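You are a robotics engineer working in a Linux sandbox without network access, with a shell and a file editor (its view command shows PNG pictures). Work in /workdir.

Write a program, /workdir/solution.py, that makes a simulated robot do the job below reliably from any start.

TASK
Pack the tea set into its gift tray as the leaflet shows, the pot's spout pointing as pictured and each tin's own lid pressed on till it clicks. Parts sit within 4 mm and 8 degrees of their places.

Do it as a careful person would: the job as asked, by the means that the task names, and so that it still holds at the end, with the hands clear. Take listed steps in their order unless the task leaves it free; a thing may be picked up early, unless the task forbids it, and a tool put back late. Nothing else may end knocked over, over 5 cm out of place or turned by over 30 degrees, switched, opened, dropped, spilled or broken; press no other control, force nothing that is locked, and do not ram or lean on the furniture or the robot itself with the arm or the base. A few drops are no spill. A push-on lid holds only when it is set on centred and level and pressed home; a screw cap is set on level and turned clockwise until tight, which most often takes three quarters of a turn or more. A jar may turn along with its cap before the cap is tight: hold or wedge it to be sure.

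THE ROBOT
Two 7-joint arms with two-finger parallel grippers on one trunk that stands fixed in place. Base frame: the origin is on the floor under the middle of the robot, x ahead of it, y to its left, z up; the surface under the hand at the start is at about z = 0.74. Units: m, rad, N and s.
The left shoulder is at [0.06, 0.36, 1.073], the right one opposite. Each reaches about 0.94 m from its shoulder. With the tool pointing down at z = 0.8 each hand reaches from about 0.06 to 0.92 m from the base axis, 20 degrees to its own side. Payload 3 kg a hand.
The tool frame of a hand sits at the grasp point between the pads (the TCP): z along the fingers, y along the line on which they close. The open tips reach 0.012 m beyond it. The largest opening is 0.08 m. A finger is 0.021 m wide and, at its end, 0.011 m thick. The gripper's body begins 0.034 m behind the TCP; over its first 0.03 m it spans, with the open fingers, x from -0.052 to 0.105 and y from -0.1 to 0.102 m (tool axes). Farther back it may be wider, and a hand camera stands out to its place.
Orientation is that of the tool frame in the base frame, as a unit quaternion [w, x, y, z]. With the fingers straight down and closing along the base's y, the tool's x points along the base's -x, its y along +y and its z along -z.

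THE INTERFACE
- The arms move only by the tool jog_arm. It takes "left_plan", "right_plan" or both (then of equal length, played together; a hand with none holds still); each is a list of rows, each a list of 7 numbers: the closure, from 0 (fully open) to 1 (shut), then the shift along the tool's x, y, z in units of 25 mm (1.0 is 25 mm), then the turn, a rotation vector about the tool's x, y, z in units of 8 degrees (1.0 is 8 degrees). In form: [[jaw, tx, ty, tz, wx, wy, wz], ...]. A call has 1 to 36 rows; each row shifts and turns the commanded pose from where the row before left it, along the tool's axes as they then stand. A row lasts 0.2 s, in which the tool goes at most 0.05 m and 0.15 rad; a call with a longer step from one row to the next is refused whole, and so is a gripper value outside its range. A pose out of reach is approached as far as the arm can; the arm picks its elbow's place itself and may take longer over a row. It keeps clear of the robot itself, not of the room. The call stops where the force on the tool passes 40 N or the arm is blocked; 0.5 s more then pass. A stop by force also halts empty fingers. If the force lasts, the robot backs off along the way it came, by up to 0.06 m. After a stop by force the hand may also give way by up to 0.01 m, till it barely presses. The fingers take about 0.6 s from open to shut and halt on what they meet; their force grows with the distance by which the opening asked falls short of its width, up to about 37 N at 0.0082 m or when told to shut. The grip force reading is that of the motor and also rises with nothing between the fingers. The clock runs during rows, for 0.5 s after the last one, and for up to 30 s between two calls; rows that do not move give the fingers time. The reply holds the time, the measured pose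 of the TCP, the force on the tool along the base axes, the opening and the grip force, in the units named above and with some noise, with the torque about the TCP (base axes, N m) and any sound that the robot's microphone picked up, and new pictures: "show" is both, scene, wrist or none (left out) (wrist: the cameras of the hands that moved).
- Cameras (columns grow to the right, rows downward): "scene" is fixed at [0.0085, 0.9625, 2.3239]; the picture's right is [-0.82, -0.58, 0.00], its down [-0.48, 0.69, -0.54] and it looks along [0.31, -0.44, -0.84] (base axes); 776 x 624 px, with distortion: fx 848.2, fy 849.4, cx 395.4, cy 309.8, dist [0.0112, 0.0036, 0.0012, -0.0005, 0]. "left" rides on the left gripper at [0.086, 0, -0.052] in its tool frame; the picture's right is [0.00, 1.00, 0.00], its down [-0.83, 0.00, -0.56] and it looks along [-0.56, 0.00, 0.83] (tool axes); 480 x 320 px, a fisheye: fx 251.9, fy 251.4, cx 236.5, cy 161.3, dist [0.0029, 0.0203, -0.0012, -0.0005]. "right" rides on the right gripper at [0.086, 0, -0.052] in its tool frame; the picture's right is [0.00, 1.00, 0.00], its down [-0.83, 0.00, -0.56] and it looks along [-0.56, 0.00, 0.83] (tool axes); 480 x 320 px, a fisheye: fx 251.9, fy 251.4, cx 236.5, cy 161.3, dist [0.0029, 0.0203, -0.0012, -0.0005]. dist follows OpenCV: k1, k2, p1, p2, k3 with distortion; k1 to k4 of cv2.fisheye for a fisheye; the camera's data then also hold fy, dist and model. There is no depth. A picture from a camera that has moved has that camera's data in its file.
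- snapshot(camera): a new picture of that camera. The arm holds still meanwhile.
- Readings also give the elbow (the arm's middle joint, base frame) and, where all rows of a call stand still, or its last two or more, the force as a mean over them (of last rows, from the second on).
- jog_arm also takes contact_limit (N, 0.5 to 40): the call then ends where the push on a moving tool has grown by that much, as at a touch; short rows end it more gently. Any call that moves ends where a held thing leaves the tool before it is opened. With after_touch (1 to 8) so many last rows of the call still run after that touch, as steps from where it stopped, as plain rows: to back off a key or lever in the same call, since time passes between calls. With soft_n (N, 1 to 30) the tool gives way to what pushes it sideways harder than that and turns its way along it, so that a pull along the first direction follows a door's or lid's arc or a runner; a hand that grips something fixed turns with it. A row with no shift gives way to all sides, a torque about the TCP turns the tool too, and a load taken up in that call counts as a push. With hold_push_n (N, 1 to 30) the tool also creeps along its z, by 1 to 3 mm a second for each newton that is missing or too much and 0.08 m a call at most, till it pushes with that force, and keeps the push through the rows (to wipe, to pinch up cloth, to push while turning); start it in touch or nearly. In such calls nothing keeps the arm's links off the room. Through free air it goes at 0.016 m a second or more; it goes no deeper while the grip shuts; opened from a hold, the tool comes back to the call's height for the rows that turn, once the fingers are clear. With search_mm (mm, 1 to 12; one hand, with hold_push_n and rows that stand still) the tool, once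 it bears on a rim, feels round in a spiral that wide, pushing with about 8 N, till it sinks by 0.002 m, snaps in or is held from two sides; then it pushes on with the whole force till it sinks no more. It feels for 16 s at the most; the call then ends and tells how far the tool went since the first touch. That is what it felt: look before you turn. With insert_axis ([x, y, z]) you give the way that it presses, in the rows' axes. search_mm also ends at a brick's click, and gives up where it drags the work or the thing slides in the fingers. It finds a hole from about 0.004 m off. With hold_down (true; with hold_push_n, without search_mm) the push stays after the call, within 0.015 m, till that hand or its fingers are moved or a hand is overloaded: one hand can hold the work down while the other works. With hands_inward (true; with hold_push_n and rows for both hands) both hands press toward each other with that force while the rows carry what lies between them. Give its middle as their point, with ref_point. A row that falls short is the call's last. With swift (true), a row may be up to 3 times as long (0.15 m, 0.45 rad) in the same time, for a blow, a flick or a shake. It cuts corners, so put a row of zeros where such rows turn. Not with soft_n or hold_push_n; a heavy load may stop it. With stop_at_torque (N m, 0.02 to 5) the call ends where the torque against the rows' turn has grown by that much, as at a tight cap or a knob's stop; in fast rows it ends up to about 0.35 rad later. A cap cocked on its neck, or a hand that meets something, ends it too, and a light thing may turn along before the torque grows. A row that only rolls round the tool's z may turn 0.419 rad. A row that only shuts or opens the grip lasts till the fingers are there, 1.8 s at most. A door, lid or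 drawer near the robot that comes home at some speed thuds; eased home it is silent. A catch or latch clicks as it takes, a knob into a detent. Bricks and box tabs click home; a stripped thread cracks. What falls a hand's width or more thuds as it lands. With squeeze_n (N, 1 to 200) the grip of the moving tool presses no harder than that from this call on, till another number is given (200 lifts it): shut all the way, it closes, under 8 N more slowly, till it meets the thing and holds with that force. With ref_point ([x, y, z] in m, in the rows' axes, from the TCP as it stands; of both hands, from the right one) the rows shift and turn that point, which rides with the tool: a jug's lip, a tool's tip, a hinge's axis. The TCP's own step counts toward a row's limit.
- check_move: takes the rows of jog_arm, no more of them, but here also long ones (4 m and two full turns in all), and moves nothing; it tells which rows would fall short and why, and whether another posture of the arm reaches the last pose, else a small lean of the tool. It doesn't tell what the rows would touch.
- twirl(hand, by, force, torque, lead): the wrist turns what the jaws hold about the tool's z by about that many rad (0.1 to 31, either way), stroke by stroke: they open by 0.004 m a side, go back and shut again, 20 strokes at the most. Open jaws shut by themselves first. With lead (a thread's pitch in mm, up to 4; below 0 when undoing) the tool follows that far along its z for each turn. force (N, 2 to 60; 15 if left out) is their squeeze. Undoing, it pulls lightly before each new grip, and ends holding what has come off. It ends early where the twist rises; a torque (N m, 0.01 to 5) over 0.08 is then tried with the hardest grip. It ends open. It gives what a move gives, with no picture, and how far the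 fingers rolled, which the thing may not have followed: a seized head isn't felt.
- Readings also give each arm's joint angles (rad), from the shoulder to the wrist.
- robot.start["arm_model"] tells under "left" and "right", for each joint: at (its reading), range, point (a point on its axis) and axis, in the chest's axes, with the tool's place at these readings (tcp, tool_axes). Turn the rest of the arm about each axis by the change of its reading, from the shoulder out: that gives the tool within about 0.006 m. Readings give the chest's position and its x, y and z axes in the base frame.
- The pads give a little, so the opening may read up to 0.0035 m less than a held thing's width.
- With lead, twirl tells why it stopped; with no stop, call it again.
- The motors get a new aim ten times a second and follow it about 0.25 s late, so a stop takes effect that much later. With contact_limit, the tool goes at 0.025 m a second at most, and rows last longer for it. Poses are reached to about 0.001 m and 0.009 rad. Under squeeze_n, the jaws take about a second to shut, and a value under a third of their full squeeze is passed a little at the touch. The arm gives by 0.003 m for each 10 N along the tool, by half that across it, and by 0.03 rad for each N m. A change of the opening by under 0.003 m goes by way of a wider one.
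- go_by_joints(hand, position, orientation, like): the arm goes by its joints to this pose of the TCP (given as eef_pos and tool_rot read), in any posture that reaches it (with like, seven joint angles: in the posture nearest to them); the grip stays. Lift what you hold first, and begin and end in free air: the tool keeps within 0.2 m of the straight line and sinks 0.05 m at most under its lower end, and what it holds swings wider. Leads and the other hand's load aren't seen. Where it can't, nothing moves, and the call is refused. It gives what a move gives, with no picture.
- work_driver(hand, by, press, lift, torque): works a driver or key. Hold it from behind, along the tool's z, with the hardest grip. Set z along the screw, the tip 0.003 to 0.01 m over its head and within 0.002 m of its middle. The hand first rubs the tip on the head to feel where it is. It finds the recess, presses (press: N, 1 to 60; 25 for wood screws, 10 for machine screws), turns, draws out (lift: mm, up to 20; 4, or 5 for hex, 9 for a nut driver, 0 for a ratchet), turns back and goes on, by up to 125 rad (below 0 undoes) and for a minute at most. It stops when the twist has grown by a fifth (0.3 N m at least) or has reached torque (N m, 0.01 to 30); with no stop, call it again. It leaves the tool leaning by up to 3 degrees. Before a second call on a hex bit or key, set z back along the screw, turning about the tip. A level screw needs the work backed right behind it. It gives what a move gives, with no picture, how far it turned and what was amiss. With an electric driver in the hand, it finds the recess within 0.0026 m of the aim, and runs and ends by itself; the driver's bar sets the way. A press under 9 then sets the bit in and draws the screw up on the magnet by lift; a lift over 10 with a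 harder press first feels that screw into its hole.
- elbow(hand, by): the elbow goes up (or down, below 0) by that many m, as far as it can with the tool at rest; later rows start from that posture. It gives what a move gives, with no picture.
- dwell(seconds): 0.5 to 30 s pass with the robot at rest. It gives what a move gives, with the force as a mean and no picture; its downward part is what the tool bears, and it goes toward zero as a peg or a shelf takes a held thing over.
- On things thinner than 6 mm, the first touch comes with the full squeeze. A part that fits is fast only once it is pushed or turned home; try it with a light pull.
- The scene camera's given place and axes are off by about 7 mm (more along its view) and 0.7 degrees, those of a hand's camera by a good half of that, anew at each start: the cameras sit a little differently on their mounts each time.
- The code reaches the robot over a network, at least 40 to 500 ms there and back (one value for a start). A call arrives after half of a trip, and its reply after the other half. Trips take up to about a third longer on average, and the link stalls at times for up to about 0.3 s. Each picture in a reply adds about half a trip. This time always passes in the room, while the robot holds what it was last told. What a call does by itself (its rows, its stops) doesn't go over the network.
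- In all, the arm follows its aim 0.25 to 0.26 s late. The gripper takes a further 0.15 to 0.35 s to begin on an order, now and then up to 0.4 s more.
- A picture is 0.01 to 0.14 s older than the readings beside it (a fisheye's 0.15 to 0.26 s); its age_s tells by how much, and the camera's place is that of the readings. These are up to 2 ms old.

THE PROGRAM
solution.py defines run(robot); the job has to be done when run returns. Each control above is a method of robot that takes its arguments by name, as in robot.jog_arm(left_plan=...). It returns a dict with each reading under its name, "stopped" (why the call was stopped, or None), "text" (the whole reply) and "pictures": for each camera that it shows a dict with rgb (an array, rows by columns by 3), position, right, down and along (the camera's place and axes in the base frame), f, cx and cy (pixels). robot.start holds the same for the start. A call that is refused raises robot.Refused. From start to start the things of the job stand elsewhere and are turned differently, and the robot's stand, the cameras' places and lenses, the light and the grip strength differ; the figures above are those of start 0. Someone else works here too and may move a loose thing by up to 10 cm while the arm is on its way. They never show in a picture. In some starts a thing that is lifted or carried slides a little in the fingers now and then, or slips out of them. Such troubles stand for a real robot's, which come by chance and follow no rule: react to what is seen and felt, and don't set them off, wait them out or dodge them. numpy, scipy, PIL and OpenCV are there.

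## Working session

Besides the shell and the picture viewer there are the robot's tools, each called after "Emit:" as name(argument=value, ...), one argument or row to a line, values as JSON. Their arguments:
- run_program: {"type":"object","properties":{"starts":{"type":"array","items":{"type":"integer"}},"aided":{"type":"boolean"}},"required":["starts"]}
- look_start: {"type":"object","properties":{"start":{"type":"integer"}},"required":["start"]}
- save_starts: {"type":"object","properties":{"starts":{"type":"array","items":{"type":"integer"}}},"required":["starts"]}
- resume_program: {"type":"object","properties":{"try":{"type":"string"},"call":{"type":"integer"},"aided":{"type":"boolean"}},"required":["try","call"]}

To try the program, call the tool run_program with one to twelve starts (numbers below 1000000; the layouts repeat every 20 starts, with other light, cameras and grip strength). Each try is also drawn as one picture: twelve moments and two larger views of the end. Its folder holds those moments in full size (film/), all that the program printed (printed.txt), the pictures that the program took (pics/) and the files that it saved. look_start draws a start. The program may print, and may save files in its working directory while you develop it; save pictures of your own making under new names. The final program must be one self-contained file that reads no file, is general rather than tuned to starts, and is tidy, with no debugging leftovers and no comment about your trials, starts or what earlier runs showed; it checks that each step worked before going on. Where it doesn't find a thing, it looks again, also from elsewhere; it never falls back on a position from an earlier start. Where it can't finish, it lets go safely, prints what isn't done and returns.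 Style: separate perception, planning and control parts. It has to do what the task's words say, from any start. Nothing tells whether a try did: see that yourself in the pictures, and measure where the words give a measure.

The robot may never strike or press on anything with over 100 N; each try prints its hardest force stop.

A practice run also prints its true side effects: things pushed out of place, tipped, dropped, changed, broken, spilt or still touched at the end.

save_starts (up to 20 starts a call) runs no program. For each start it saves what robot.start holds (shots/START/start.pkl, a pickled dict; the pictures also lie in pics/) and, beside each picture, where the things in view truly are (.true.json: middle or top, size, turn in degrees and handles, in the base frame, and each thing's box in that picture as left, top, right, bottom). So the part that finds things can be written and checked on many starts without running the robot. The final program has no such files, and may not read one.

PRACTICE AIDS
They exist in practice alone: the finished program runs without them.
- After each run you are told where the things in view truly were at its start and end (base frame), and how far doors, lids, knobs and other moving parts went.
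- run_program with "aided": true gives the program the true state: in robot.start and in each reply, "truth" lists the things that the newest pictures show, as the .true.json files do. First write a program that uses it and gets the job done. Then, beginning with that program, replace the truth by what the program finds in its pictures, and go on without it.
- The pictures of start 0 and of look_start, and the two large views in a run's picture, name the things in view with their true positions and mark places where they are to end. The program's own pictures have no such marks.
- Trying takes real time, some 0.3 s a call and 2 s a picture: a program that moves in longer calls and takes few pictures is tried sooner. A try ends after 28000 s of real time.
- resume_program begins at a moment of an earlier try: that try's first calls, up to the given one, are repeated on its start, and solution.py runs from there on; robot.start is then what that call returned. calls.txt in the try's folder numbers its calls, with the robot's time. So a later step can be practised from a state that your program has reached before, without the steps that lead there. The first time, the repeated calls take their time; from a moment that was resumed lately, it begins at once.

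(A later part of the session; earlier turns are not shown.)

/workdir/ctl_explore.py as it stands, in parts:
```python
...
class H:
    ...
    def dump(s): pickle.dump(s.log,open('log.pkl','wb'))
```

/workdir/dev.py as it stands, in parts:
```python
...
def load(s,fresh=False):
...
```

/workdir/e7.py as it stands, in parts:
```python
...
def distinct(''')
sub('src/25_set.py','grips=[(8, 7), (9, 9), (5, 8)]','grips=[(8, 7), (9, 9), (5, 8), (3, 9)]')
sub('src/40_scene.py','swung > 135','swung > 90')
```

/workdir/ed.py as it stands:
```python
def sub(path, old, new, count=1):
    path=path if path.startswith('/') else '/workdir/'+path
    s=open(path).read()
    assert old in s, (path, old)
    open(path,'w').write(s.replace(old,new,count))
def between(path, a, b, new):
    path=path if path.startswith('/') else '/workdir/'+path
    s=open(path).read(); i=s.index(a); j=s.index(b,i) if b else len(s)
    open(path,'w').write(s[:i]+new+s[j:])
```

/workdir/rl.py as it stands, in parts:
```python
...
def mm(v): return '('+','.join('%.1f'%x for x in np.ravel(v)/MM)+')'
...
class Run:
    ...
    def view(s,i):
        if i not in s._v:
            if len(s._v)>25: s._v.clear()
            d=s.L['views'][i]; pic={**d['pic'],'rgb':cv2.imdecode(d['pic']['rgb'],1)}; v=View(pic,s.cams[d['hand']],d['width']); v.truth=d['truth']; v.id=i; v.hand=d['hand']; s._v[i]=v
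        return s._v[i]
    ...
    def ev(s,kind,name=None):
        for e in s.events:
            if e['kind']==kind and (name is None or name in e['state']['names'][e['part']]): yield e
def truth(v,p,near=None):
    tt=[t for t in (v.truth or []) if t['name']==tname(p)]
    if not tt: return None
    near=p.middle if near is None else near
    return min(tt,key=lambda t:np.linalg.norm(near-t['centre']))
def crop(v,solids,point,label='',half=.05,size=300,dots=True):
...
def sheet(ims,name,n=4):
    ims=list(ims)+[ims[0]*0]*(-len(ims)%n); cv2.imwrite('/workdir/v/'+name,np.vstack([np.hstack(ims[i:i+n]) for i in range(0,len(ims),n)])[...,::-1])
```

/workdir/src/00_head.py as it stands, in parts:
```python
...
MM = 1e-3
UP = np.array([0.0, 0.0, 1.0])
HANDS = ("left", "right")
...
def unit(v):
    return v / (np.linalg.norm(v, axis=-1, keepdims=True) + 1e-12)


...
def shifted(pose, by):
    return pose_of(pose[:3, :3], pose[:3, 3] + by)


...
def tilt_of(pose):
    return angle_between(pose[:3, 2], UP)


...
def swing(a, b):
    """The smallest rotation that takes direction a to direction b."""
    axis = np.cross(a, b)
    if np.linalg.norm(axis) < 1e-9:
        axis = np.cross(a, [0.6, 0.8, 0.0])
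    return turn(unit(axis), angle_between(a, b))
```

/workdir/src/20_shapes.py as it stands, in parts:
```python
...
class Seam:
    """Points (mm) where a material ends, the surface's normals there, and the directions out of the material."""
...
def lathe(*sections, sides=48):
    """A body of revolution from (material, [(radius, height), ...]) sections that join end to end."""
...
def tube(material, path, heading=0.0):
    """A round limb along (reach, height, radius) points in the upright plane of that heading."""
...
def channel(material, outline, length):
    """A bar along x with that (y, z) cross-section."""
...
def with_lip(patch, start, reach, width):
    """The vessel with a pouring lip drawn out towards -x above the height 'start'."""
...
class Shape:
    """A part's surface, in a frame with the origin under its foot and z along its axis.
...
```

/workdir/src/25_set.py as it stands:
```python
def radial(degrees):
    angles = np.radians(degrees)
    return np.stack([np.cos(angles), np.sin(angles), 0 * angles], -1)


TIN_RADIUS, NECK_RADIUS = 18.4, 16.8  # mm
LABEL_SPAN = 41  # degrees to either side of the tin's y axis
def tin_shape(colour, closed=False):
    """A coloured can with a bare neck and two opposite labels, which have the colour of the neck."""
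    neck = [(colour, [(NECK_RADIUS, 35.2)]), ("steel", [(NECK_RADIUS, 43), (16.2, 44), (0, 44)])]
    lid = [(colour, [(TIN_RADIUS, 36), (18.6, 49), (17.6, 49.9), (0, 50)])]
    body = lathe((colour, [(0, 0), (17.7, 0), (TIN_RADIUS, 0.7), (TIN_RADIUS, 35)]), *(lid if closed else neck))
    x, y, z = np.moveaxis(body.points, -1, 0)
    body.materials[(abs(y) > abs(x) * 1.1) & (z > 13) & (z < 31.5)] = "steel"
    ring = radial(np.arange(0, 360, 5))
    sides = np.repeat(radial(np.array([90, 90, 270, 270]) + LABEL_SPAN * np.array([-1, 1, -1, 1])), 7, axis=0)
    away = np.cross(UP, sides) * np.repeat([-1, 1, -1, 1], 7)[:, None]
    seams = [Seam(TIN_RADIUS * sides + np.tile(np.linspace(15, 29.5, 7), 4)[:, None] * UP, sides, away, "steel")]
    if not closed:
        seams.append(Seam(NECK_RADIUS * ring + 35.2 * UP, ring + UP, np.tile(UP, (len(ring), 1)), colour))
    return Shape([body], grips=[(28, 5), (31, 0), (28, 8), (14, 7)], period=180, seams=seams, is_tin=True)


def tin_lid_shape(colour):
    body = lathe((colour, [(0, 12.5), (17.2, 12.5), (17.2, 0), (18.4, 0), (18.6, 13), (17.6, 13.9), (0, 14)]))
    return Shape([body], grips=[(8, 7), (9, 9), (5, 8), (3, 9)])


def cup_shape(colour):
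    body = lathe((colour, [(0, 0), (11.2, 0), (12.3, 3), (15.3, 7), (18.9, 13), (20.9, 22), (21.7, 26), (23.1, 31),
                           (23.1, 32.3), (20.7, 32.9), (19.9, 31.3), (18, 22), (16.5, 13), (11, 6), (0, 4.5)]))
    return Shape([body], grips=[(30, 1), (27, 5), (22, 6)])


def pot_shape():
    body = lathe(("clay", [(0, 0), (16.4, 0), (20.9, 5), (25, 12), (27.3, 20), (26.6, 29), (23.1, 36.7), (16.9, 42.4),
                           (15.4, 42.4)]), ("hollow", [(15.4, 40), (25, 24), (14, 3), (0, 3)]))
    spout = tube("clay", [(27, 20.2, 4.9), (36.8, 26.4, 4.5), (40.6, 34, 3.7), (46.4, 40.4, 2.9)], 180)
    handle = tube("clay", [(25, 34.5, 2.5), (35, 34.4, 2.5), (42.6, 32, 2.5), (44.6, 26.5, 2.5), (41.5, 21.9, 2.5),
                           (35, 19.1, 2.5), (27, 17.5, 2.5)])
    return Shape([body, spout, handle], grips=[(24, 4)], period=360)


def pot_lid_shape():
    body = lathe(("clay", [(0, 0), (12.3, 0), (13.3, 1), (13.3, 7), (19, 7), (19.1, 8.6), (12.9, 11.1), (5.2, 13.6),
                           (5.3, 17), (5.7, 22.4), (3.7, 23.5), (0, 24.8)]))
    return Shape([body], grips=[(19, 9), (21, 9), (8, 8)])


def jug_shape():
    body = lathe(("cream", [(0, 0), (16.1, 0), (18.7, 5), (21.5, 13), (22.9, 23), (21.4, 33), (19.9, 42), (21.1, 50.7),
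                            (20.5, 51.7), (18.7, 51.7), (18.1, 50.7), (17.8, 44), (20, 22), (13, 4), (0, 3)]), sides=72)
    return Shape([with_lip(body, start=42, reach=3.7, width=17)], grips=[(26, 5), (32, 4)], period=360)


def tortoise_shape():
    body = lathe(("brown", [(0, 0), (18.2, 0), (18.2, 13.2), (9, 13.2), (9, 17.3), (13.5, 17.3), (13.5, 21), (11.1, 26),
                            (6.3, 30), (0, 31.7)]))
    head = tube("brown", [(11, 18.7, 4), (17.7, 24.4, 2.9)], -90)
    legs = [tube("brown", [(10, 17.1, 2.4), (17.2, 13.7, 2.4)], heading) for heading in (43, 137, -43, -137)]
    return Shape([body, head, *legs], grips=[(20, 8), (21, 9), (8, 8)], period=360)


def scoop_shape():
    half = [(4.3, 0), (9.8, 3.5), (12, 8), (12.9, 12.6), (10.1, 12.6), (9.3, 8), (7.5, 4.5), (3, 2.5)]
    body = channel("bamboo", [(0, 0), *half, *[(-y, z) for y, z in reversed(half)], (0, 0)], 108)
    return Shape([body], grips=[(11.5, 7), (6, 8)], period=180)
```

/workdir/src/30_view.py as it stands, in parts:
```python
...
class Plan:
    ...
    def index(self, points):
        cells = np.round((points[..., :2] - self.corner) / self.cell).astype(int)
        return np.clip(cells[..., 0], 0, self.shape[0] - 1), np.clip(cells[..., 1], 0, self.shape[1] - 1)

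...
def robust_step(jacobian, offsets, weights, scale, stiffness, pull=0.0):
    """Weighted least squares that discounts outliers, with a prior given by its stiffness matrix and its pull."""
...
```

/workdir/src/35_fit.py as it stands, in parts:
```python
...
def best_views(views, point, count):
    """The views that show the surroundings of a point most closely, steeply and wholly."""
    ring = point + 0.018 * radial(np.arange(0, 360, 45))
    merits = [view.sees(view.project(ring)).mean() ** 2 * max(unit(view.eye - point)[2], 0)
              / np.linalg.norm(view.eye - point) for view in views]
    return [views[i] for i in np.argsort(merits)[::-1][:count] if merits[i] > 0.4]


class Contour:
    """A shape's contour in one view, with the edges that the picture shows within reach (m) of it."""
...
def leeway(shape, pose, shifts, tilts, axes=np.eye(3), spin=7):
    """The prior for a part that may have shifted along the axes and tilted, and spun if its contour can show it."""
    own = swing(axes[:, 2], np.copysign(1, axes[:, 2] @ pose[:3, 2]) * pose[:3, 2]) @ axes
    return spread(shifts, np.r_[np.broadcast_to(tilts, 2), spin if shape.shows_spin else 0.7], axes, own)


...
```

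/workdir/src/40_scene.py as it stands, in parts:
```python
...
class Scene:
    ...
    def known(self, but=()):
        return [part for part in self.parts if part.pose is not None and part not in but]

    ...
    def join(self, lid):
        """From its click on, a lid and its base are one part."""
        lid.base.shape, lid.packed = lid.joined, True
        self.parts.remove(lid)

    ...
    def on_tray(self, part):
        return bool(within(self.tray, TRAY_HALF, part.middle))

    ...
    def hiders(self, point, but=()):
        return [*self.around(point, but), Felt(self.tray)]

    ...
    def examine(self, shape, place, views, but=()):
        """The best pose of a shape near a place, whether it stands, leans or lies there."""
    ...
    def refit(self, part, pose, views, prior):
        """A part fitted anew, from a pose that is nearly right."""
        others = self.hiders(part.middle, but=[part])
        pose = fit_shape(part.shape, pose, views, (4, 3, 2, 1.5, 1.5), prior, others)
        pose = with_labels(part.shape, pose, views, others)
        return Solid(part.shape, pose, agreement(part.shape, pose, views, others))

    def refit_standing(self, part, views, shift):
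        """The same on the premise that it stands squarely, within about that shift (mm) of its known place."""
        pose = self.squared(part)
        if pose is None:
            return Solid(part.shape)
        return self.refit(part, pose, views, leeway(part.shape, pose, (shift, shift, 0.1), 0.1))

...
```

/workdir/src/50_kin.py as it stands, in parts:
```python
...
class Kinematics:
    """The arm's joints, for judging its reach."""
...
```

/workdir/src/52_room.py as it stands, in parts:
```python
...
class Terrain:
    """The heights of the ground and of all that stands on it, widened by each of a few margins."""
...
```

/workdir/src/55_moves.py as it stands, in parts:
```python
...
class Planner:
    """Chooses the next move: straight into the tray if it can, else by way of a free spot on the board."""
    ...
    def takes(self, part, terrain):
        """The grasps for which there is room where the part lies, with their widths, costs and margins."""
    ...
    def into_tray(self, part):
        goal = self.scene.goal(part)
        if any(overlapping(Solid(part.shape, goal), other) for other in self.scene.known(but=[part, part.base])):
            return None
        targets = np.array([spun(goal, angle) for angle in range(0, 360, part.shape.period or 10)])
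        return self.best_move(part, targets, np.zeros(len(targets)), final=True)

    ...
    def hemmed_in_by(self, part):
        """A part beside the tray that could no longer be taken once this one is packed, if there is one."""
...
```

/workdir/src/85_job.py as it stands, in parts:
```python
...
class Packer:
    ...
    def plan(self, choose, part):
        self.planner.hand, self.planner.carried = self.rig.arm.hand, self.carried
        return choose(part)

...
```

```bash
cd /workdir; cat >> rl.py <<'E'
def recal(r):
    """use the recalibrated cameras of an old run; returns a function that maps a logged state to the new tray height"""
    f='/workdir/cache/recal_%s.pkl'%r.name
    if os.path.exists(f):
        c=pickle.load(open(f,'rb'))
        for h in HANDS: r.cams[h].error=c[h]
        r.dz=c['z','left']-r.L['survey']['tray'][2,3]
        old=r.scene
        def scene(st):
            sc=old(st); sc.tray=shifted(sc.tray,r.dz*UP); return sc
        r.scene=scene
    return r
E
cat > a50.py <<'E'
from rl import *
import sys
res={}
for d in sorted(glob.glob('runs/014*'))[int(sys.argv[1])::2]:
    r=recal(Run(d[5:]))
    for e in r.ev('refit'):
        if len(e['views'])<3: continue
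        sc=r.scene(e['state']); p=sc.parts[e['part']]; vs=[r.view(i) for i in e['views']]
        t=truth(vs[0],p)
        if not t or t['tilt']>1 or sc.on_tray(p) or tilt_of(p.pose)>3: continue
        pose=p.pose.copy(); pose[:3,:3]=swing(pose[:3,2],UP)@pose[:3,:3]; pose[2,3]=t['foot_top_z'][0]
        f=sc.refit(p,pose,vs,leeway(p.shape,pose,(5,5,.01),.1)); pose=f.pose
        others=sc.hiders(p.middle,but=[p])
        cs=[Contour(p.shape,pose,v,1.8*MM,others) for v in vs]
        rows=[]
        for c in cs:
            q=c.points-pose[:3,3]
            rows.append(c.scale[:,None]*np.c_[c.directions[:,:2],(c.directions[:,:2]*q[:,:2]).sum(1),c.directions[:,2]*q[:,2],np.ones(len(q))])
        rows=np.c_[np.concatenate(rows),block_diag(*[c.normals for c in cs])]
        off=np.concatenate([c.offsets for c in cs]); w=np.concatenate([c.strength for c in cs])
        S=np.diag(np.r_[1e2,1e2,1,1,(0.05*MM)**-2,np.full(2*len(vs),1.5)])
        x=robust_step(rows,off,w,1.0,S)
        err=f.middle-t['centre']; eye=np.mean([v.eye for v in vs],0); u=unit((f.middle-eye)[:2])
        res.setdefault(p.name.split('(')[-1],[]).append([100*x[2],100*x[3],err[0]/MM,err[1]/MM,err[:2]@u/MM,f.score,e['score']])
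pickle.dump(res,open('cache/a50_%s.pkl'%sys.argv[1],'wb'))
E
time (python a50.py 0 & python a50.py 1; wait); python - <<'E'
import pickle,numpy as np
np.set_printoptions(precision=2,suppress=True,linewidth=160)
a,b=[pickle.load(open(f'/workdir/cache/a50_{i}.pkl','rb')) for i in (0,1)]
for k in a:
    x=np.array(a[k]+b.get(k,[])); print('%-22s'%k,len(x),np.median(x,0),x.std(0)[:5])
E
```

```text
pot                    10 [1.22 1.15 0.01 0.07 0.21 0.71 0.76] [0.22 0.64 0.36 0.59 0.44]
lid of the pot         11 [0.86 4.11 0.1  0.23 0.56 0.73 0.74] [0.31 1.86 0.43 0.55 0.46]
jug                    12 [ 1.33  1.49 -0.04  0.03 -0.11  0.66  0.74] [0.39 0.55 0.44 0.33 0.45]
red tin                11 [ 1.43  0.45  0.15  0.28 -0.15  0.64  0.7 ] [0.44 0.62 0.51 0.42 0.53]
green tin              12 [0.89 1.22 0.06 0.26 0.17 0.68 0.73] [0.38 0.93 0.43 0.39 0.32]
black tin              12 [ 1.1   1.45  0.15  0.08 -0.03  0.65  0.7 ] [0.44 0.6  0.3  0.56 0.28]
lid of the red tin     10 [ 0.48 -0.07  0.09  0.14 -0.07  0.89  0.85] [0.35 2.28 0.36 0.6  0.35]
lid of the green tin   11 [ 0.65  1.66 -0.09  0.25 -0.36  0.84  0.83] [ 0.3   1.66  5.5  19.69 19.43]
scoop                  19 [0.78 5.01 0.17 0.23 0.52 0.79 0.79] [0.28 2.74 0.49 0.74 0.63]
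tortoise               12 [ 1.88 -0.4   0.32 -0.3   0.26  0.7   0.71] [0.32 0.92 0.71 0.73 0.84]
green)                 24 [ 1.27  2.21 -0.18  0.13 -0.23  0.73  0.8 ] [0.28 1.   0.35 0.38 0.38]
white)                 24 [ 1.29  3.48 -0.13 -0.02 -0.11  0.69  0.81] [0.3  0.99 0.39 0.46 0.36]
blue)                  23 [ 0.96  1.59 -0.18  0.13 -0.31  0.78  0.84] [0.47 1.08 0.35 0.44 0.43]
real	0m42.530s
user	1m20.194s
sys	0m1.707s
```

```bash
cd /workdir; python - <<'E'
import re
s=open('src/25_set.py').read()
def num(x): 
    x=round(x,1); return str(int(x)) if x==int(x) else str(x)
F={'tin_lid_shape':(1.007,1.0),'cup_shape':(1.012,1.018),'pot_shape':(1.012,1.012),'pot_lid_shape':(1.009,1.018),'jug_shape':(1.013,1.012),'tortoise_shape':(1.018,1.0),'scoop_shape':(1.008,1.05)}
blocks=re.split(r'(?=^def )',s,flags=re.M); out=[]
for b in blocks:
    m=re.match(r'def (\w+)',b)
    if m and m.group(1) in F:
        kr,kz=F[m.group(1)]; i=b.index('    return Shape')
        head=re.sub(r'\(([\d.]+), ([\d.]+)\)',lambda m:'(%s, %s)'%(num(float(m[1])*kr),num(float(m[2])*kz)),b[:i])
        head=re.sub(r'\(([\d.]+), ([\d.]+), ([\d.]+)\)',lambda m:'(%s, %s, %s)'%(num(float(m[1])*kr),num(float(m[2])*kz),m[3]),head)
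        b=head+b[i:]
    out.append(b)
print(''.join(out[2:]))
E
```

```text
def tin_shape(colour, closed=False):
    """A coloured can with a bare neck and two opposite labels, which have the colour of the neck."""
    neck = [(colour, [(NECK_RADIUS, 35.2)]), ("steel", [(NECK_RADIUS, 43), (16.2, 44), (0, 44)])]
    lid = [(colour, [(TIN_RADIUS, 36), (18.6, 49), (17.6, 49.9), (0, 50)])]
    body = lathe((colour, [(0, 0), (17.7, 0), (TIN_RADIUS, 0.7), (TIN_RADIUS, 35)]), *(lid if closed else neck))
    x, y, z = np.moveaxis(body.points, -1, 0)
    body.materials[(abs(y) > abs(x) * 1.1) & (z > 13) & (z < 31.5)] = "steel"
    ring = radial(np.arange(0, 360, 5))
    sides = np.repeat(radial(np.array([90, 90, 270, 270]) + LABEL_SPAN * np.array([-1, 1, -1, 1])), 7, axis=0)
    away = np.cross(UP, sides) * np.repeat([-1, 1, -1, 1], 7)[:, None]
    seams = [Seam(TIN_RADIUS * sides + np.tile(np.linspace(15, 29.5, 7), 4)[:, None] * UP, sides, away, "steel")]
    if not closed:
        seams.append(Seam(NECK_RADIUS * ring + 35.2 * UP, ring + UP, np.tile(UP, (len(ring), 1)), colour))
    return Shape([body], grips=[(28, 5), (31, 0), (28, 8), (14, 7)], period=180, seams=seams, is_tin=True)


def tin_lid_shape(colour):
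    body = lathe((colour, [(0, 12.5), (17.3, 12.5), (17.3, 0), (18.5, 0), (18.7, 13), (17.7, 13.9), (0, 14)]))
    return Shape([body], grips=[(8, 7), (9, 9), (5, 8), (3, 9)])


def cup_shape(colour):
    body = lathe((colour, [(0, 0), (11.3, 0), (12.4, 3.1), (15.5, 7.1), (19.1, 13.2), (21.2, 22.4), (22, 26.5), (23.4, 31.6),
                           (23.4, 32.9), (20.9, 33.5), (20.1, 31.9), (18.2, 22.4), (16.7, 13.2), (11.1, 6.1), (0, 4.6)]))
    return Shape([body], grips=[(30, 1), (27, 5), (22, 6)])


def pot_shape():
    body = lathe(("clay", [(0, 0), (16.6, 0), (21.2, 5.1), (25.3, 12.1), (27.6, 20.2), (26.9, 29.3), (23.4, 37.1), (17.1, 42.9),
                           (15.6, 42.9)]), ("hollow", [(15.6, 40.5), (25.3, 24.3), (14.2, 3), (0, 3)]))
    spout = tube("clay", [(27.3, 20.4, 4.9), (37.2, 26.7, 4.5), (41.1, 34.4, 3.7), (47, 40.9, 2.9)], 180)
    handle = tube("clay", [(25.3, 34.9, 2.5), (35.4, 34.8, 2.5), (43.1, 32.4, 2.5), (45.1, 26.8, 2.5), (42, 22.2, 2.5),
                           (35.4, 19.3, 2.5), (27.3, 17.7, 2.5)])
    return Shape([body, spout, handle], grips=[(24, 4)], period=360)


def pot_lid_shape():
    body = lathe(("clay", [(0, 0), (12.4, 0), (13.4, 1), (13.4, 7.1), (19.2, 7.1), (19.3, 8.8), (13, 11.3), (5.2, 13.8),
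                           (5.3, 17.3), (5.8, 22.8), (3.7, 23.9), (0, 25.2)]))
    return Shape([body], grips=[(19, 9), (21, 9), (8, 8)])


def jug_shape():
    body = lathe(("cream", [(0, 0), (16.3, 0), (18.9, 5.1), (21.8, 13.2), (23.2, 23.3), (21.7, 33.4), (20.2, 42.5), (21.4, 51.3),
                            (20.8, 52.3), (18.9, 52.3), (18.3, 51.3), (18, 44.5), (20.3, 22.3), (13.2, 4), (0, 3)]), sides=72)
    return Shape([with_lip(body, start=42, reach=3.7, width=17)], grips=[(26, 5), (32, 4)], period=360)


def tortoise_shape():
    body = lathe(("brown", [(0, 0), (18.5, 0), (18.5, 13.2), (9.2, 13.2), (9.2, 17.3), (13.7, 17.3), (13.7, 21), (11.3, 26),
                            (6.4, 30), (0, 31.7)]))
    head = tube("brown", [(11.2, 18.7, 4), (18, 24.4, 2.9)], -90)
    legs = [tube("brown", [(10.2, 17.1, 2.4), (17.5, 13.7, 2.4)], heading) for heading in (43, 137, -43, -137)]
    return Shape([body, head, *legs], grips=[(20, 8), (21, 9), (8, 8)], period=360)


def scoop_shape():
    half = [(4.3, 0), (9.9, 3.7), (12.1, 8.4), (13, 13.2), (10.2, 13.2), (9.4, 8.4), (7.6, 4.7), (3, 2.6)]
    body = channel("bamboo", [(0, 0), *half, *[(-y, z) for y, z in reversed(half)], (0, 0)], 108)
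    return Shape([body], grips=[(11.5, 7), (6, 8)], period=180)
```

```bash
cd /workdir; python - <<'E'
from ed import *
between('src/25_set.py','TIN_RADIUS, NECK_RADIUS',None,'''TIN_RADIUS, NECK_RADIUS = 18.6, 17.0  # mm
LABEL_SPAN = 41  # degrees to either side of the tin's y axis


def tin_shape(colour, closed=False):
    """A coloured can with a bare neck and two opposite labels, which have the colour of the neck."""
    neck = [(colour, [(NECK_RADIUS, 35.6)]), ("steel", [(NECK_RADIUS, 43.6), (16.4, 44.6), (0, 44.6)])]
    lid = [(colour, [(TIN_RADIUS, 36), (18.7, 49.2), (17.7, 50.1), (0, 50.2)])]
    body = lathe((colour, [(0, 0), (17.9, 0), (TIN_RADIUS, 0.7), (TIN_RADIUS, 35.4)]), *(lid if closed else neck))
    x, y, z = np.moveaxis(body.points, -1, 0)
    body.materials[(abs(y) > abs(x) * 1.1) & (z > 13) & (z < 32)] = "steel"
    ring = radial(np.arange(0, 360, 5))
    sides = np.repeat(radial(np.array([90, 90, 270, 270]) + LABEL_SPAN * np.array([-1, 1, -1, 1])), 7, axis=0)
    away = np.cross(UP, sides) * np.repeat([-1, 1, -1, 1], 7)[:, None]
    seams = [Seam(TIN_RADIUS * sides + np.tile(np.linspace(15, 30, 7), 4)[:, None] * UP, sides, away, "steel")]
    if not closed:
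        seams.append(Seam(NECK_RADIUS * ring + 35.6 * UP, ring + UP, np.tile(UP, (len(ring), 1)), colour))
    return Shape([body], grips=[(28, 5), (31, 0), (28, 8), (14, 7)], period=180, seams=seams, is_tin=True)


def tin_lid_shape(colour):
    body = lathe((colour, [(0, 12.5), (17.3, 12.5), (17.3, 0), (18.5, 0), (18.7, 13), (17.7, 13.9), (0, 14)]))
    return Shape([body], grips=[(8, 7), (9, 9), (5, 8), (3, 9)])


def cup_shape(colour):
    outside = [(0, 0), (11.3, 0), (12.4, 3), (15.5, 7.1), (19.1, 13.2), (21.2, 22.4), (22, 26.5), (23.4, 31.6)]
    inside = [(23.4, 32.9), (20.9, 33.5), (20.1, 31.9), (18.2, 22.4), (16.7, 13.2), (11.1, 6.1), (0, 4.6)]
    return Shape([lathe((colour, outside + inside))], grips=[(30, 1), (27, 5), (22, 6)])


def pot_shape():
    outside = [(0, 0), (16.6, 0), (21.2, 5.1), (25.3, 12.1), (27.6, 20.2), (26.9, 29.3), (23.4, 37.1), (17.1, 42.9)]
    body = lathe(("clay", [*outside, (15.6, 42.9)]), ("hollow", [(15.6, 40.5), (25.3, 24.3), (14.2, 3), (0, 3)]))
    spout = tube("clay", [(27.3, 20.4, 4.9), (37.2, 26.7, 4.5), (41.1, 34.4, 3.7), (47, 40.9, 2.9)], 180)
    handle = tube("clay", [(25.3, 34.9, 2.5), (35.4, 34.8, 2.5), (43.1, 32.4, 2.5), (45.1, 26.8, 2.5), (42, 22.2, 2.5),
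                           (35.4, 19.3, 2.5), (27.3, 17.7, 2.5)])
    return Shape([body, spout, handle], grips=[(24, 4)], period=360)


def pot_lid_shape():
    body = lathe(("clay", [(0, 0), (12.4, 0), (13.4, 1), (13.4, 7.1), (19.2, 7.1), (19.3, 8.8), (13, 11.3), (5.2, 13.8),
                           (5.3, 17.3), (5.8, 22.8), (3.7, 23.9), (0, 25.2)]))
    return Shape([body], grips=[(19, 9), (21, 9), (8, 8)])


def jug_shape():
    outside = [(0, 0), (16.3, 0), (18.9, 5.1), (21.8, 13.2), (23.2, 23.3), (21.7, 33.4), (20.2, 42.5), (21.4, 51.3)]
    inside = [(20.8, 52.3), (18.9, 52.3), (18.3, 51.3), (18, 44.5), (20.3, 22.3), (13.2, 4), (0, 3)]
    body = with_lip(lathe(("cream", outside + inside), sides=72), start=42.5, reach=3.7, width=17)
    return Shape([body], grips=[(26, 5), (32, 4)], period=360)


def tortoise_shape():
    plinth = [(0, 0), (18.5, 0), (18.5, 13.2), (9.2, 13.2)]
    body = lathe(("brown", [*plinth, (9.2, 17.3), (13.7, 17.3), (13.7, 21), (11.3, 26), (6.4, 30), (0, 31.7)]))
    head = tube("brown", [(11.2, 18.7, 4), (18, 24.4, 2.9)], -90)
    legs = [tube("brown", [(10.2, 17.1, 2.4), (17.5, 13.7, 2.4)], heading) for heading in (43, 137, -43, -137)]
    return Shape([body, head, *legs], grips=[(20, 8), (21, 9), (8, 8)], period=360)


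def scoop_shape():
    half = [(4.3, 0), (9.9, 3.7), (12.1, 8.4), (13, 13.2), (10.2, 13.2), (9.4, 8.4), (7.6, 4.7), (3, 2.6)]
    body = channel("bamboo", [(0, 0), *half, *[(-y, z) for y, z in reversed(half)], (0, 0)], 109)
    return Shape([body], grips=[(11.5, 7), (6, 8)], period=180)
''')
E
time (python a50.py 0 & python a50.py 1; wait); python - <<'E'
import pickle,numpy as np
np.set_printoptions(precision=2,suppress=True,linewidth=160)
a,b=[pickle.load(open(f'/workdir/cache/a50_{i}.pkl','rb')) for i in (0,1)]
for k in a:
    x=np.array(a[k]+b.get(k,[])); print('%-22s'%k,len(x),np.median(x,0),x.std(0)[:5])
E
```

```text
pot                    10 [ 0.4   0.34 -0.02  0.01  0.2   0.74  0.76] [0.26 0.84 0.38 0.59 0.45]
lid of the pot         11 [-0.19  2.38  0.08  0.23  0.52  0.78  0.74] [0.34 2.95 0.41 0.54 0.45]
jug                    12 [ 0.32  0.45  0.03 -0.01 -0.01  0.74  0.74] [0.32 0.59 0.41 0.34 0.43]
red tin                11 [ 0.3  -0.65  0.1   0.19  0.07  0.67  0.7 ] [0.44 0.63 0.43 0.46 0.51]
green tin              12 [-0.21 -0.07  0.31  0.17  0.41  0.71  0.73] [0.37 0.85 0.44 0.45 0.31]
black tin              12 [ 0.11  0.16  0.16 -0.02  0.14  0.67  0.7 ] [0.44 0.62 0.33 0.58 0.35]
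lid of the red tin     10 [ 0.09 -0.28  0.11  0.12 -0.03  0.89  0.85] [0.36 2.24 0.37 0.61 0.35]
lid of the green tin   11 [ 0.32  1.27 -0.07  0.27 -0.33  0.84  0.83] [ 0.31  1.7   5.49 19.69 19.43]
scoop                  19 [-0.03  1.22  0.25  0.24  0.82  0.81  0.79] [0.27 2.72 0.49 0.88 0.63]
tortoise               12 [ 0.46 -0.51  0.41 -0.35  0.34  0.7   0.71] [0.32 1.   0.7  0.75 0.86]
green)                 24 [ 0.2   0.34 -0.06 -0.01 -0.12  0.79  0.8 ] [0.26 0.98 0.34 0.34 0.36]
white)                 24 [ 0.15  1.51 -0.04  0.07  0.04  0.79  0.81] [0.29 0.97 0.39 0.44 0.37]
blue)                  23 [ 0.09 -0.17 -0.02  0.11 -0.07  0.84  0.84] [0.47 1.12 0.37 0.43 0.47]
real	0m37.279s
user	1m8.972s
sys	0m1.697s
```

```bash
cd /workdir; for s in 225 226; do echo "##### $s"; awk '/== advance scoop/{p=1} /== advance (tort|cup)/{p=0} p' runs/014_start$s/dev.txt | cut -c1-190 | head -90; done
```

```text
##### 225
 799 == advance scoop
 811    review scoop v83 0.87 moved (-0.2,-1.6,0.4) tilt 0 err(0.8,-0.2,-0.2) tilt 0/0 yaw 1
 811    move scoop left final from [0.65 0.27] pitch -0>0 head -111>-89 w 25.8 gaps (7.0,4.0)
 819    refit scoop v85 0.81 moved (-0.4,-0.4,0.7) tilt 0 err(0.4,-0.6,0.5) tilt 0/0 yaw 1
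 822    feel touched False miss (0.1,-0.6,0.6) F [0.7, -0.2, 0.3]
 824    grip w 25.9 f 13.3
 833    held scoop v86 0.71 moved (-0.3,0.3,-0.2) tilt 0 err(0.7,-0.2,-0.3) tilt 0/0 yaw 0
 833    track v86 True (0.0,1.5,-0.5) yaw -89.4
 839    feel touched True miss (0.9,-0.5,10.9) F [-0.3, -0.3, 0.4]
 844    track v87 True (-0.7,-0.1,0.1) yaw -89.4
 844    refit scoop v87 0.75 moved (-0.3,-0.7,0.3) tilt 2 err(0.3,-0.0,0.1) tilt 2/3 yaw 1
 844    seated scoop False (1.5,1.3,3.1) tilt 2.2 yaw 0.4
 844 == advance scoop
 856    elbow right 0.13>0.07 [-1.5 -0.8  2.3  1.8  0.7  0.9  0.4] [-1.7 -0.6  2.6  1.9  0.4  0.8  0.5]
 862    track v88 True (-0.6,1.0,0.0) yaw -89.1
 864    review scoop v88 0.77 moved (-0.1,0.2,0.1) tilt 4 err(0.4,0.9,-0.0) tilt 4/3 yaw 1
 864    seated scoop True (1.7,1.6,2.9) tilt 3.5 yaw 0.4
1316 == advance scoop
1328    elbow right 0.13>0.07 [ 0.2  0.8  0.8  1.8 -0.7  0.9  1.2] [ 0.5  0.6  0.5  1.8 -0.4  0.8  1. ]
1333    track v131 True (-3.5,-2.2,0.2) yaw -89.1
1336    review scoop v131 0.78 moved (0.4,0.3,-0.7) tilt 3 err(0.4,0.6,0.2) tilt 3/3 yaw 1
1337    seated scoop True (1.9,1.6,2.4) tilt 3.4 yaw 0.4
1337 == check
1340    elbow right 0.11>0.02 [ 0.3  0.7  0.7  1.8 -0.6  0.8 -0.4] [ 0.8  0.6  0.2  1.9 -0.1  0.7 -0.7]
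1349    track v133 True (-0.2,-0.7,0.2) yaw -89.1
1349    seated greenT True (-1.3,0.2,-2.1) tilt 1.6 yaw 2.8
1349    review greenT v133 0.72 moved (-0.2,0.4,-0.3) tilt 2 err(-1.3,1.1,2.6) tilt 2/0 yaw 4
1349    seated blackT True (0.4,-1.6,-1.6) tilt 1.2 yaw 0.3
1349    review blackT v133 0.68 moved (-0.2,0.2,-0.4) tilt 1 err(-1.1,1.5,3.2) tilt 1/0 yaw 2
1350    seated scoop True (1.8,1.4,2.9) tilt 3.4 yaw 0.4
1350    review scoop v133 0.78 moved (-0.1,0.1,0.6) tilt 3 err(0.2,-0.0,1.0) tilt 3/3 yaw 1
1350    seated cup5(whi True (-0.0,-0.2,-0.0) tilt 0.0 yaw -0.1
1350    review cup5(whi v133 0.69 moved (-0.0,0.3,-0.0) tilt 0 err(-0.1,-1.7,1.2) tilt 0/0
1350    seated cup6(gre True (-1.0,1.3,-0.0) tilt 0.0 yaw 0.1
1350    review cup6(gre v133 0.76 moved (-0.0,0.5,-0.0) tilt 0 err(1.3,-1.0,1.2) tilt 0/0
1365    track v135 True (2.4,1.6,-0.2) yaw -89.3
1365    seated jug True (0.5,0.7,-0.0) tilt 0.0 yaw -3.1
1365    review jug v135 0.70 moved (-0.1,-0.2,-0.0) tilt 0 err(-1.1,-0.2,1.4) tilt 0/0 yaw -1
1365    seated redT True (0.6,-1.4,-0.0) tilt 0.0 yaw 2.8
1365    review redT v135 0.61 moved (-0.3,-0.1,-0.0) tilt 0 err(-2.8,1.4,4.5) tilt 0/0 yaw 2
1366    seated tortoise True (-0.2,-0.1,0.0) tilt 0.0 yaw 2.5
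1366    review tortoise v135 0.61 moved (-0.1,-0.2,-0.0) tilt 0 err(0.9,-0.2,1.4) tilt 0/0 yaw 2
1366    seated cup3(blu True (1.4,1.1,-0.0) tilt 0.0 yaw 0.3
1366    review cup3(blu v135 0.79 moved (0.0,-0.1,-0.0) tilt 0 err(0.9,-1.6,1.0) tilt 0/0
1366    seated cup4(blu True (-0.0,1.3,-0.0) tilt 0.0 yaw 0.0
1366    review cup4(blu v135 0.80 moved (-0.1,-0.1,-0.0) tilt 0 err(1.7,-0.5,1.0) tilt 0/0
1375    track v137 True (1.2,1.2,0.1) yaw -89.4
1375    seated pot True (0.9,-0.1,0.0) tilt 0.0 yaw 0.8
1375    review pot v137 0.59 moved (0.0,-0.1,0.0) tilt 0 err(-0.7,-0.6,0.9) tilt 0/0 yaw 2
1375    seated L-pot True (0.9,-0.2,-1.2) tilt 1.9 yaw -0.3
1375    review L-pot v137 0.77 moved (0.5,-0.3,-0.4) tilt 2 err(-1.1,-0.1,-0.1) tilt 2/0
1375    seated cup1(gre True (-0.5,0.3,-0.0) tilt 0.0 yaw -0.0
1375    review cup1(gre v137 0.73 moved (0.1,-0.1,-0.0) tilt 0 err(1.0,-1.0,1.1) tilt 0/0
1375    seated cup2(whi True (0.8,0.2,-0.0) tilt 0.0 yaw 0.1
1375    review cup2(whi v137 0.77 moved (0.3,-0.1,-0.0) tilt 0 err(1.6,-0.5,1.1) tilt 0/0
1375    pot 0.59 L-pot 0.77 jug 0.70 redT 0.61 greenT 0.72 blackT 0.68 scoop 0.78 tortoise 0.61 cup1(gre 0.73 cup2(whi 0.77 cup3(blu 0.79 cup4(blu 0.80 cup5(whi 0.69 cup6(gre 0.76
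1377 end: cpu 86 s, 139 views
##### 226
 793 == advance scoop
 809    review scoop v86 0.86 moved (0.7,-0.6,2.0) tilt 0 err(1.2,0.4,-1.2) tilt 0/0 yaw 0
 810    SETBACK Setback no hand can take the scoop
 813 == advance scoop
 831    review scoop v88 0.82 moved (-0.7,-0.1,-1.5) tilt 1 err(0.5,0.3,-2.7) tilt 1/0 yaw -0
 832    SETBACK Setback no hand can take the scoop
 835 == advance scoop
 844    review scoop v90 0.81 moved (-0.2,0.2,0.1) tilt 0 err(0.3,0.5,-2.6) tilt 0/0 yaw -0
 845    SETBACK Setback no hand can take the scoop
 848 == advance scoop
 857    review scoop v92 0.82 moved (0.1,0.1,-0.3) tilt 0 err(0.4,0.6,-2.9) tilt 0/0 yaw -0
 858    move scoop left SPOT [ 0.58 -0.06] from [0.64 0.16] pitch -10>-10 head -95>-90 w 25.8 gaps (7.0,7.0)
 873    refit scoop v94 0.74 moved (-0.1,-0.4,2.3) tilt 0 err(0.3,0.2,-0.6) tilt 0/0 yaw -0
 876    feel touched False miss (-1.3,0.4,1.0) F [0.3, 0.1, -0.1]
 878    grip w 25.8 f 13.0
 886    held scoop v95 0.65 moved (0.4,0.2,-0.1) tilt 0 err(0.8,0.6,-0.5) tilt 0/2 yaw 0
 889    feel touched True miss (0.2,-0.8,19.9) F [0.5, 0.5, 0.4]
1314 == advance scoop
1331    review scoop v137 0.83 moved (0.1,-0.1,-2.4) tilt 1 err(0.5,-0.5,-3.2) tilt 1/0 yaw -0
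1332    move scoop right final from [ 0.58 -0.06] pitch 1>0 head 90>90 w 25.8 gaps (7.0,4.0)
1337    refit scoop v139 0.80 moved (-0.2,0.3,0.2) tilt 1 err(0.3,-0.2,-2.9) tilt 1/0 yaw -0
1339    feel touched False miss (-0.8,0.4,-0.7) F [-1.1, 0.4, -0.4]
1342    grip w 25.3 f 13.4
1344    elbow right 0.10>0.05 [ 0.   0.8  0.5  1.9 -0.7  0.6 -0.6] [ 0.2  0.7  0.3  2.  -0.4  0.5 -0.8]
1354    held scoop v140 0.69 moved (0.4,-0.4,0.1) tilt 0 err(-0.8,0.2,-3.3) tilt 0/1 yaw 0
1354    track v140 True (1.7,-2.8,-0.0) yaw -89.7
1364    feel touched True miss (0.9,-1.0,7.1) F [-0.1, 0.6, 0.7]
1373    track v141 True (-0.5,0.0,0.0) yaw -89.8
1374    refit scoop v141 0.78 moved (-0.6,0.0,-0.1) tilt 1 err(-0.6,-0.4,-0.8) tilt 1/0 yaw 0
1374    seated scoop True (1.0,0.9,-1.0) tilt 1.2 yaw -0.2
1374 == check
1383    track v142 True (-1.8,-0.9,-0.3) yaw -89.8
1384    seated greenT True (0.3,-0.8,-2.8) tilt 1.7 yaw -0.1
1384    review greenT v142 0.79 moved (-0.5,-0.3,-0.5) tilt 2 err(-2.0,-1.0,0.9) tilt 2/0 yaw 3
1384    seated blackT True (0.6,-2.0,-2.9) tilt 1.6 yaw 0.4
1384    review blackT v142 0.69 moved (0.0,0.1,-1.0) tilt 2 err(-2.0,0.5,0.8) tilt 2/0 yaw 2
1384    seated scoop True (0.4,2.8,-1.4) tilt 0.5 yaw -0.5
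1384    review scoop v142 0.79 moved (2.0,0.6,-0.4) tilt 1 err(-0.5,-0.7,-1.4) tilt 1/0 yaw -0
1384    seated cup5(whi True (2.1,0.1,-1.6) tilt 0.8 yaw -0.1
1384    review cup5(whi v142 0.71 moved (-0.6,-0.2,-1.5) tilt 1 err(0.5,-1.6,-1.4) tilt 1/0
1384    seated cup6(gre True (1.6,-1.0,-1.4) tilt 0.8 yaw -0.1
1384    review cup6(gre v142 0.74 moved (-0.2,-0.4,-1.3) tilt 1 err(1.4,-0.3,-1.2) tilt 1/0
1399    track v144 True (0.0,1.5,0.2) yaw -89.8
1399    seated jug True (-0.9,0.9,-0.0) tilt 0.0 yaw -0.7
1399    review jug v144 0.72 moved (-0.1,0.1,-0.0) tilt 0 err(-0.9,0.6,0.8) tilt 0/0 yaw -2
1399    seated redT True (-2.2,-1.0,-0.0) tilt 0.0 yaw 0.9
1399    review redT v144 0.60 moved (0.1,0.1,0.0) tilt 0 err(-1.8,1.8,3.9) tilt 0/0 yaw 1
1399    seated tortoise True (-0.6,0.5,0.0) tilt 0.0 yaw -1.6
1399    review tortoise v144 0.62 moved (0.1,-0.0,-0.0) tilt 0 err(1.5,0.3,0.8) tilt 0/0 yaw 1
1399    seated cup3(blu True (0.2,0.6,-0.0) tilt 0.0 yaw -0.1
1399    review cup3(blu v144 0.84 moved (-0.0,0.1,-0.0) tilt 0 err(1.5,-0.8,0.4) tilt 0/0
1399    seated cup4(blu True (0.1,-0.6,0.0) tilt 0.0 yaw -0.3
1399    review cup4(blu v144 0.82 moved (0.1,-0.0,-0.0) tilt 0 err(1.4,0.1,0.4) tilt 0/0
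1409    track v146 True (0.5,2.1,0.1) yaw -89.7
1409    seated pot True (0.2,-0.3,0.0) tilt 0.0 yaw 1.7
1409    review pot v146 0.63 moved (-0.1,0.3,-0.0) tilt 0 err(-0.9,-0.3,0.3) tilt 0/0 yaw 1
1409    seated L-pot True (-0.3,0.3,-0.1) tilt 0.0 yaw 0.0
1409    review L-pot v146 0.71 moved (-0.0,0.1,-0.0) tilt 0 err(-1.7,0.9,0.4) tilt 0/0
1409    seated cup1(gre True (0.3,-0.0,-0.0) tilt 0.0 yaw -0.1
1409    review cup1(gre v146 0.78 moved (0.0,-0.1,-0.0) tilt 0 err(1.8,-0.4,0.5) tilt 0/0
1410    seated cup2(whi True (-0.2,0.1,-0.0) tilt 0.0 yaw 0.0
1410    review cup2(whi v146 0.79 moved (-0.0,0.0,0.0) tilt 0 err(1.2,-0.2,0.5) tilt 0/0
1410    pot 0.63 L-pot 0.71 jug 0.72 redT 0.60 greenT 0.79 blackT 0.69 scoop 0.79 tortoise 0.62 cup1(gre 0.78 cup2(whi 0.79 cup3(blu 0.84 cup4(blu 0.82 cup5(whi 0.71 cup6(gre 0.74
1413 end: cpu 86 s, 148 views
```

```bash
cd /workdir; cat > a51.py <<'E'
from rl import *
import sys
for d in sorted(glob.glob('runs/014*')):
    r=recal(Run(d[5:]))
    for e in r.ev('review','scoop'):
        if not e['kw'].get('thorough'): continue
        sc=r.scene(e['state']); p=sc.parts[e['part']]; vs=[r.view(i) for i in e['views']]; t=truth(vs[0],p)
        if not t: continue
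        vs=best_views(vs,p.middle,3)
        sq=sc.refit_standing(p,vs,5); lo=sc.refit(p,p.pose,vs,leeway(p.shape,p.pose,5,6)); fr=sc.examine(p.shape,p.middle,vs,but=[p])
        print(d[-3:],e['views'],'tilt',t['tilt'],*['%.2f %s t%.1f |'%(f.score,mm(f.middle-t['centre']),tilt_of(f.pose)) if f.pose is not None else '-' for f in (sq,lo,fr)])
E
python a51.py
```

```text
220 [81, 82] tilt 0 0.85 (0.3,-0.5,-0.4) t0.0 | 0.83 (0.4,-0.7,0.3) t0.4 | 0.84 (0.3,-0.6,0.2) t0.1 |
221 [83, 84] tilt 0 0.81 (0.6,0.4,-1.0) t0.0 | 0.83 (0.6,0.3,0.4) t1.0 | 0.83 (0.5,0.4,0.4) t0.0 |
223 [77, 78] tilt 0 0.81 (0.5,-0.0,-1.5) t0.0 | 0.81 (0.5,-0.1,-0.6) t1.0 | 0.81 (0.3,-0.0,-0.6) t0.0 |
224 [40, 41] tilt 0 0.90 (0.6,-0.7,-1.2) t0.0 | 0.88 (0.6,-0.7,-0.5) t0.9 | 0.87 (0.4,-0.7,-0.2) t0.0 |
224 [99, 100] tilt 0 0.87 (0.6,1.3,-0.4) t0.0 | 0.86 (0.7,1.2,-0.0) t0.7 | 0.87 (0.5,1.2,-0.1) t0.0 |
225 [83, 84] tilt 0 0.86 (0.6,-0.1,-0.5) t0.0 | 0.86 (0.8,-0.2,-0.2) t1.3 | 0.87 (0.4,-0.1,0.3) t0.0 |
225 [88, 89] tilt 3 0.57 (-0.4,0.5,2.0) t0.1 | 0.77 (0.3,0.6,0.2) t3.5 | 0.61 (-0.4,0.7,0.1) t0.3 |
225 [131, 132] tilt 3 0.55 (-0.1,0.1,2.8) t0.1 | 0.76 (0.2,0.2,0.9) t3.3 | 0.62 (-0.2,0.3,0.7) t0.3 |
226 [86, 87] tilt 0 0.86 (1.0,0.4,-1.2) t0.0 | 0.86 (1.0,0.5,-0.6) t0.8 | 0.86 (0.8,0.5,-0.3) t0.0 |
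226 [88, 89] tilt 0 0.81 (-0.3,-0.0,-1.2) t0.0 | 0.82 (0.1,-0.1,-1.7) t1.1 | 0.83 (-0.2,0.1,-1.9) t0.1 |
226 [90, 91] tilt 0 0.81 (-0.1,-0.0,-1.2) t0.0 | 0.82 (0.2,-0.1,-1.6) t1.0 | 0.82 (-0.0,0.0,-1.7) t0.1 |
226 [92, 93] tilt 0 0.81 (0.0,0.1,-1.2) t0.0 | 0.83 (0.4,0.0,-2.0) t1.4 | 0.83 (0.1,0.1,-2.0) t0.1 |
226 [137, 138] tilt 0 0.79 (-0.5,-1.0,-0.4) t0.0 | 0.84 (0.0,-0.8,-2.1) t0.9 | 0.84 (-0.2,-0.7,-2.1) t0.1 |
227 [42, 43] tilt 0 0.88 (0.8,2.0,-1.3) t0.0 | 0.87 (0.8,2.0,-1.0) t0.1 | 0.87 (0.7,2.0,-1.0) t0.0 |
227 [84, 85] tilt 0 0.87 (0.6,1.5,-1.3) t0.0 | 0.87 (0.8,1.5,-1.7) t0.6 | 0.88 (0.7,1.5,-1.6) t0.0 |
228 [45, 46] tilt 0 0.85 (-0.2,1.1,-1.3) t0.0 | 0.86 (-0.0,0.9,-1.0) t1.2 | 0.85 (-0.3,1.0,-0.8) t0.1 |
228 [79, 80] tilt 0 0.90 (-0.6,1.0,-1.2) t0.0 | 0.88 (-0.4,1.0,-1.3) t0.6 | 0.89 (-0.7,1.0,-1.0) t0.0 |
230 [42, 43] tilt 0 0.87 (0.0,-0.1,-0.6) t0.0 | 0.87 (0.2,-0.1,-0.6) t0.9 | 0.87 (-0.0,-0.1,-0.4) t0.0 |
230 [99, 100] tilt 0 0.88 (0.9,1.4,-0.5) t0.0 | 0.87 (1.0,1.2,-0.1) t0.8 | 0.87 (0.8,1.3,0.0) t0.0 |
231 [80, 81] tilt 0 0.84 (0.0,1.4,-1.2) t0.0 | 0.85 (0.2,1.1,-0.2) t1.7 | 0.85 (-0.2,1.2,-0.1) t0.1 |
234 [44, 45] tilt 0 0.83 (0.6,-0.8,-1.5) t0.0 | 0.84 (0.7,-0.5,-0.2) t1.4 | 0.84 (0.4,-0.6,-0.1) t0.0 |
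234 [125, 126] tilt 0 0.78 (-0.2,-0.8,-1.4) t0.0 | 0.79 (0.1,-0.7,-0.5) t0.9 | 0.79 (-0.2,-0.7,-0.4) t0.1 |
234 [130, 131] tilt 4 0.66 (-0.9,0.4,0.9) t0.1 | 0.85 (0.3,1.0,-0.8) t4.1 | 0.67 (-0.6,0.5,-0.5) t0.2 |
236 [53, 54] tilt 0 0.87 (1.1,0.6,-1.2) t0.0 | 0.83 (0.9,0.5,0.3) t0.4 | 0.84 (0.9,0.5,0.2) t0.0 |
236 [101, 102] tilt 0 0.79 (-0.5,-0.3,-1.3) t0.0 | 0.79 (-0.5,-0.2,-0.7) t0.4 | 0.79 (-0.5,-0.3,-0.7) t0.1 |
```

```bash
cd /workdir; cat > a52.py <<'E'
from rl import *
r=Run('014_start226')
e=[e for e in r.ev('review','scoop') if e['views'][0]==86][0]
sc=r.scene(e['state']); p=sc.parts[e['part']]; p.pose=e['pose']
for q in sc.known(): print(q.name,mm(q.middle),q.packed)
st=r.L['start']; pl=Planner(sc,{h:Kinematics(st,h) for h in HANDS})
T=Terrain(sc,sc.known(but=[p])); print([len(x) for x in pl.takes(p,T)],pl.takes(p,T)[3])
print(pl.into_tray(p), pl.hemmed_in_by(p))
h=T.heights[2]; i,j=sc.plan.index(p.middle); im=np.clip((h[i-80:i+80,j-80:j+80]-.74)*3000,0,255).astype(np.uint8)
im=cv2.resize(im[::-1,::-1],None,fx=3,fy=3,interpolation=0); im=np.dstack([im]*3)
sheet([cv2.resize(im,(480,480)),crop(r.view(86),[p],p.middle,half=.12,size=480)],'a.png',2)
E
python a52.py
```

```text
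pot (501.3,316.0,780.6) True
lid of the pot (502.1,315.3,809.6) True
jug (509.9,224.2,785.3) True
red tin (510.3,163.4,784.2) True
green tin (511.1,110.5,784.2) True
black tin (509.2,55.7,784.2) True
scoop (637.2,156.4,758.1) False
tortoise (634.1,442.7,766.3) False
cup 1 (green) (422.2,446.5,767.7) False
cup 2 (white) (518.2,464.1,768.5) False
cup 3 (blue) (324.4,575.0,768.1) False
cup 4 (blue) (704.9,577.2,755.7) False
cup 5 (white) (326.5,484.6,768.7) False
cup 6 (green) (608.7,558.5,768.3) False
[0, 0, 0, 0] []
None None
```

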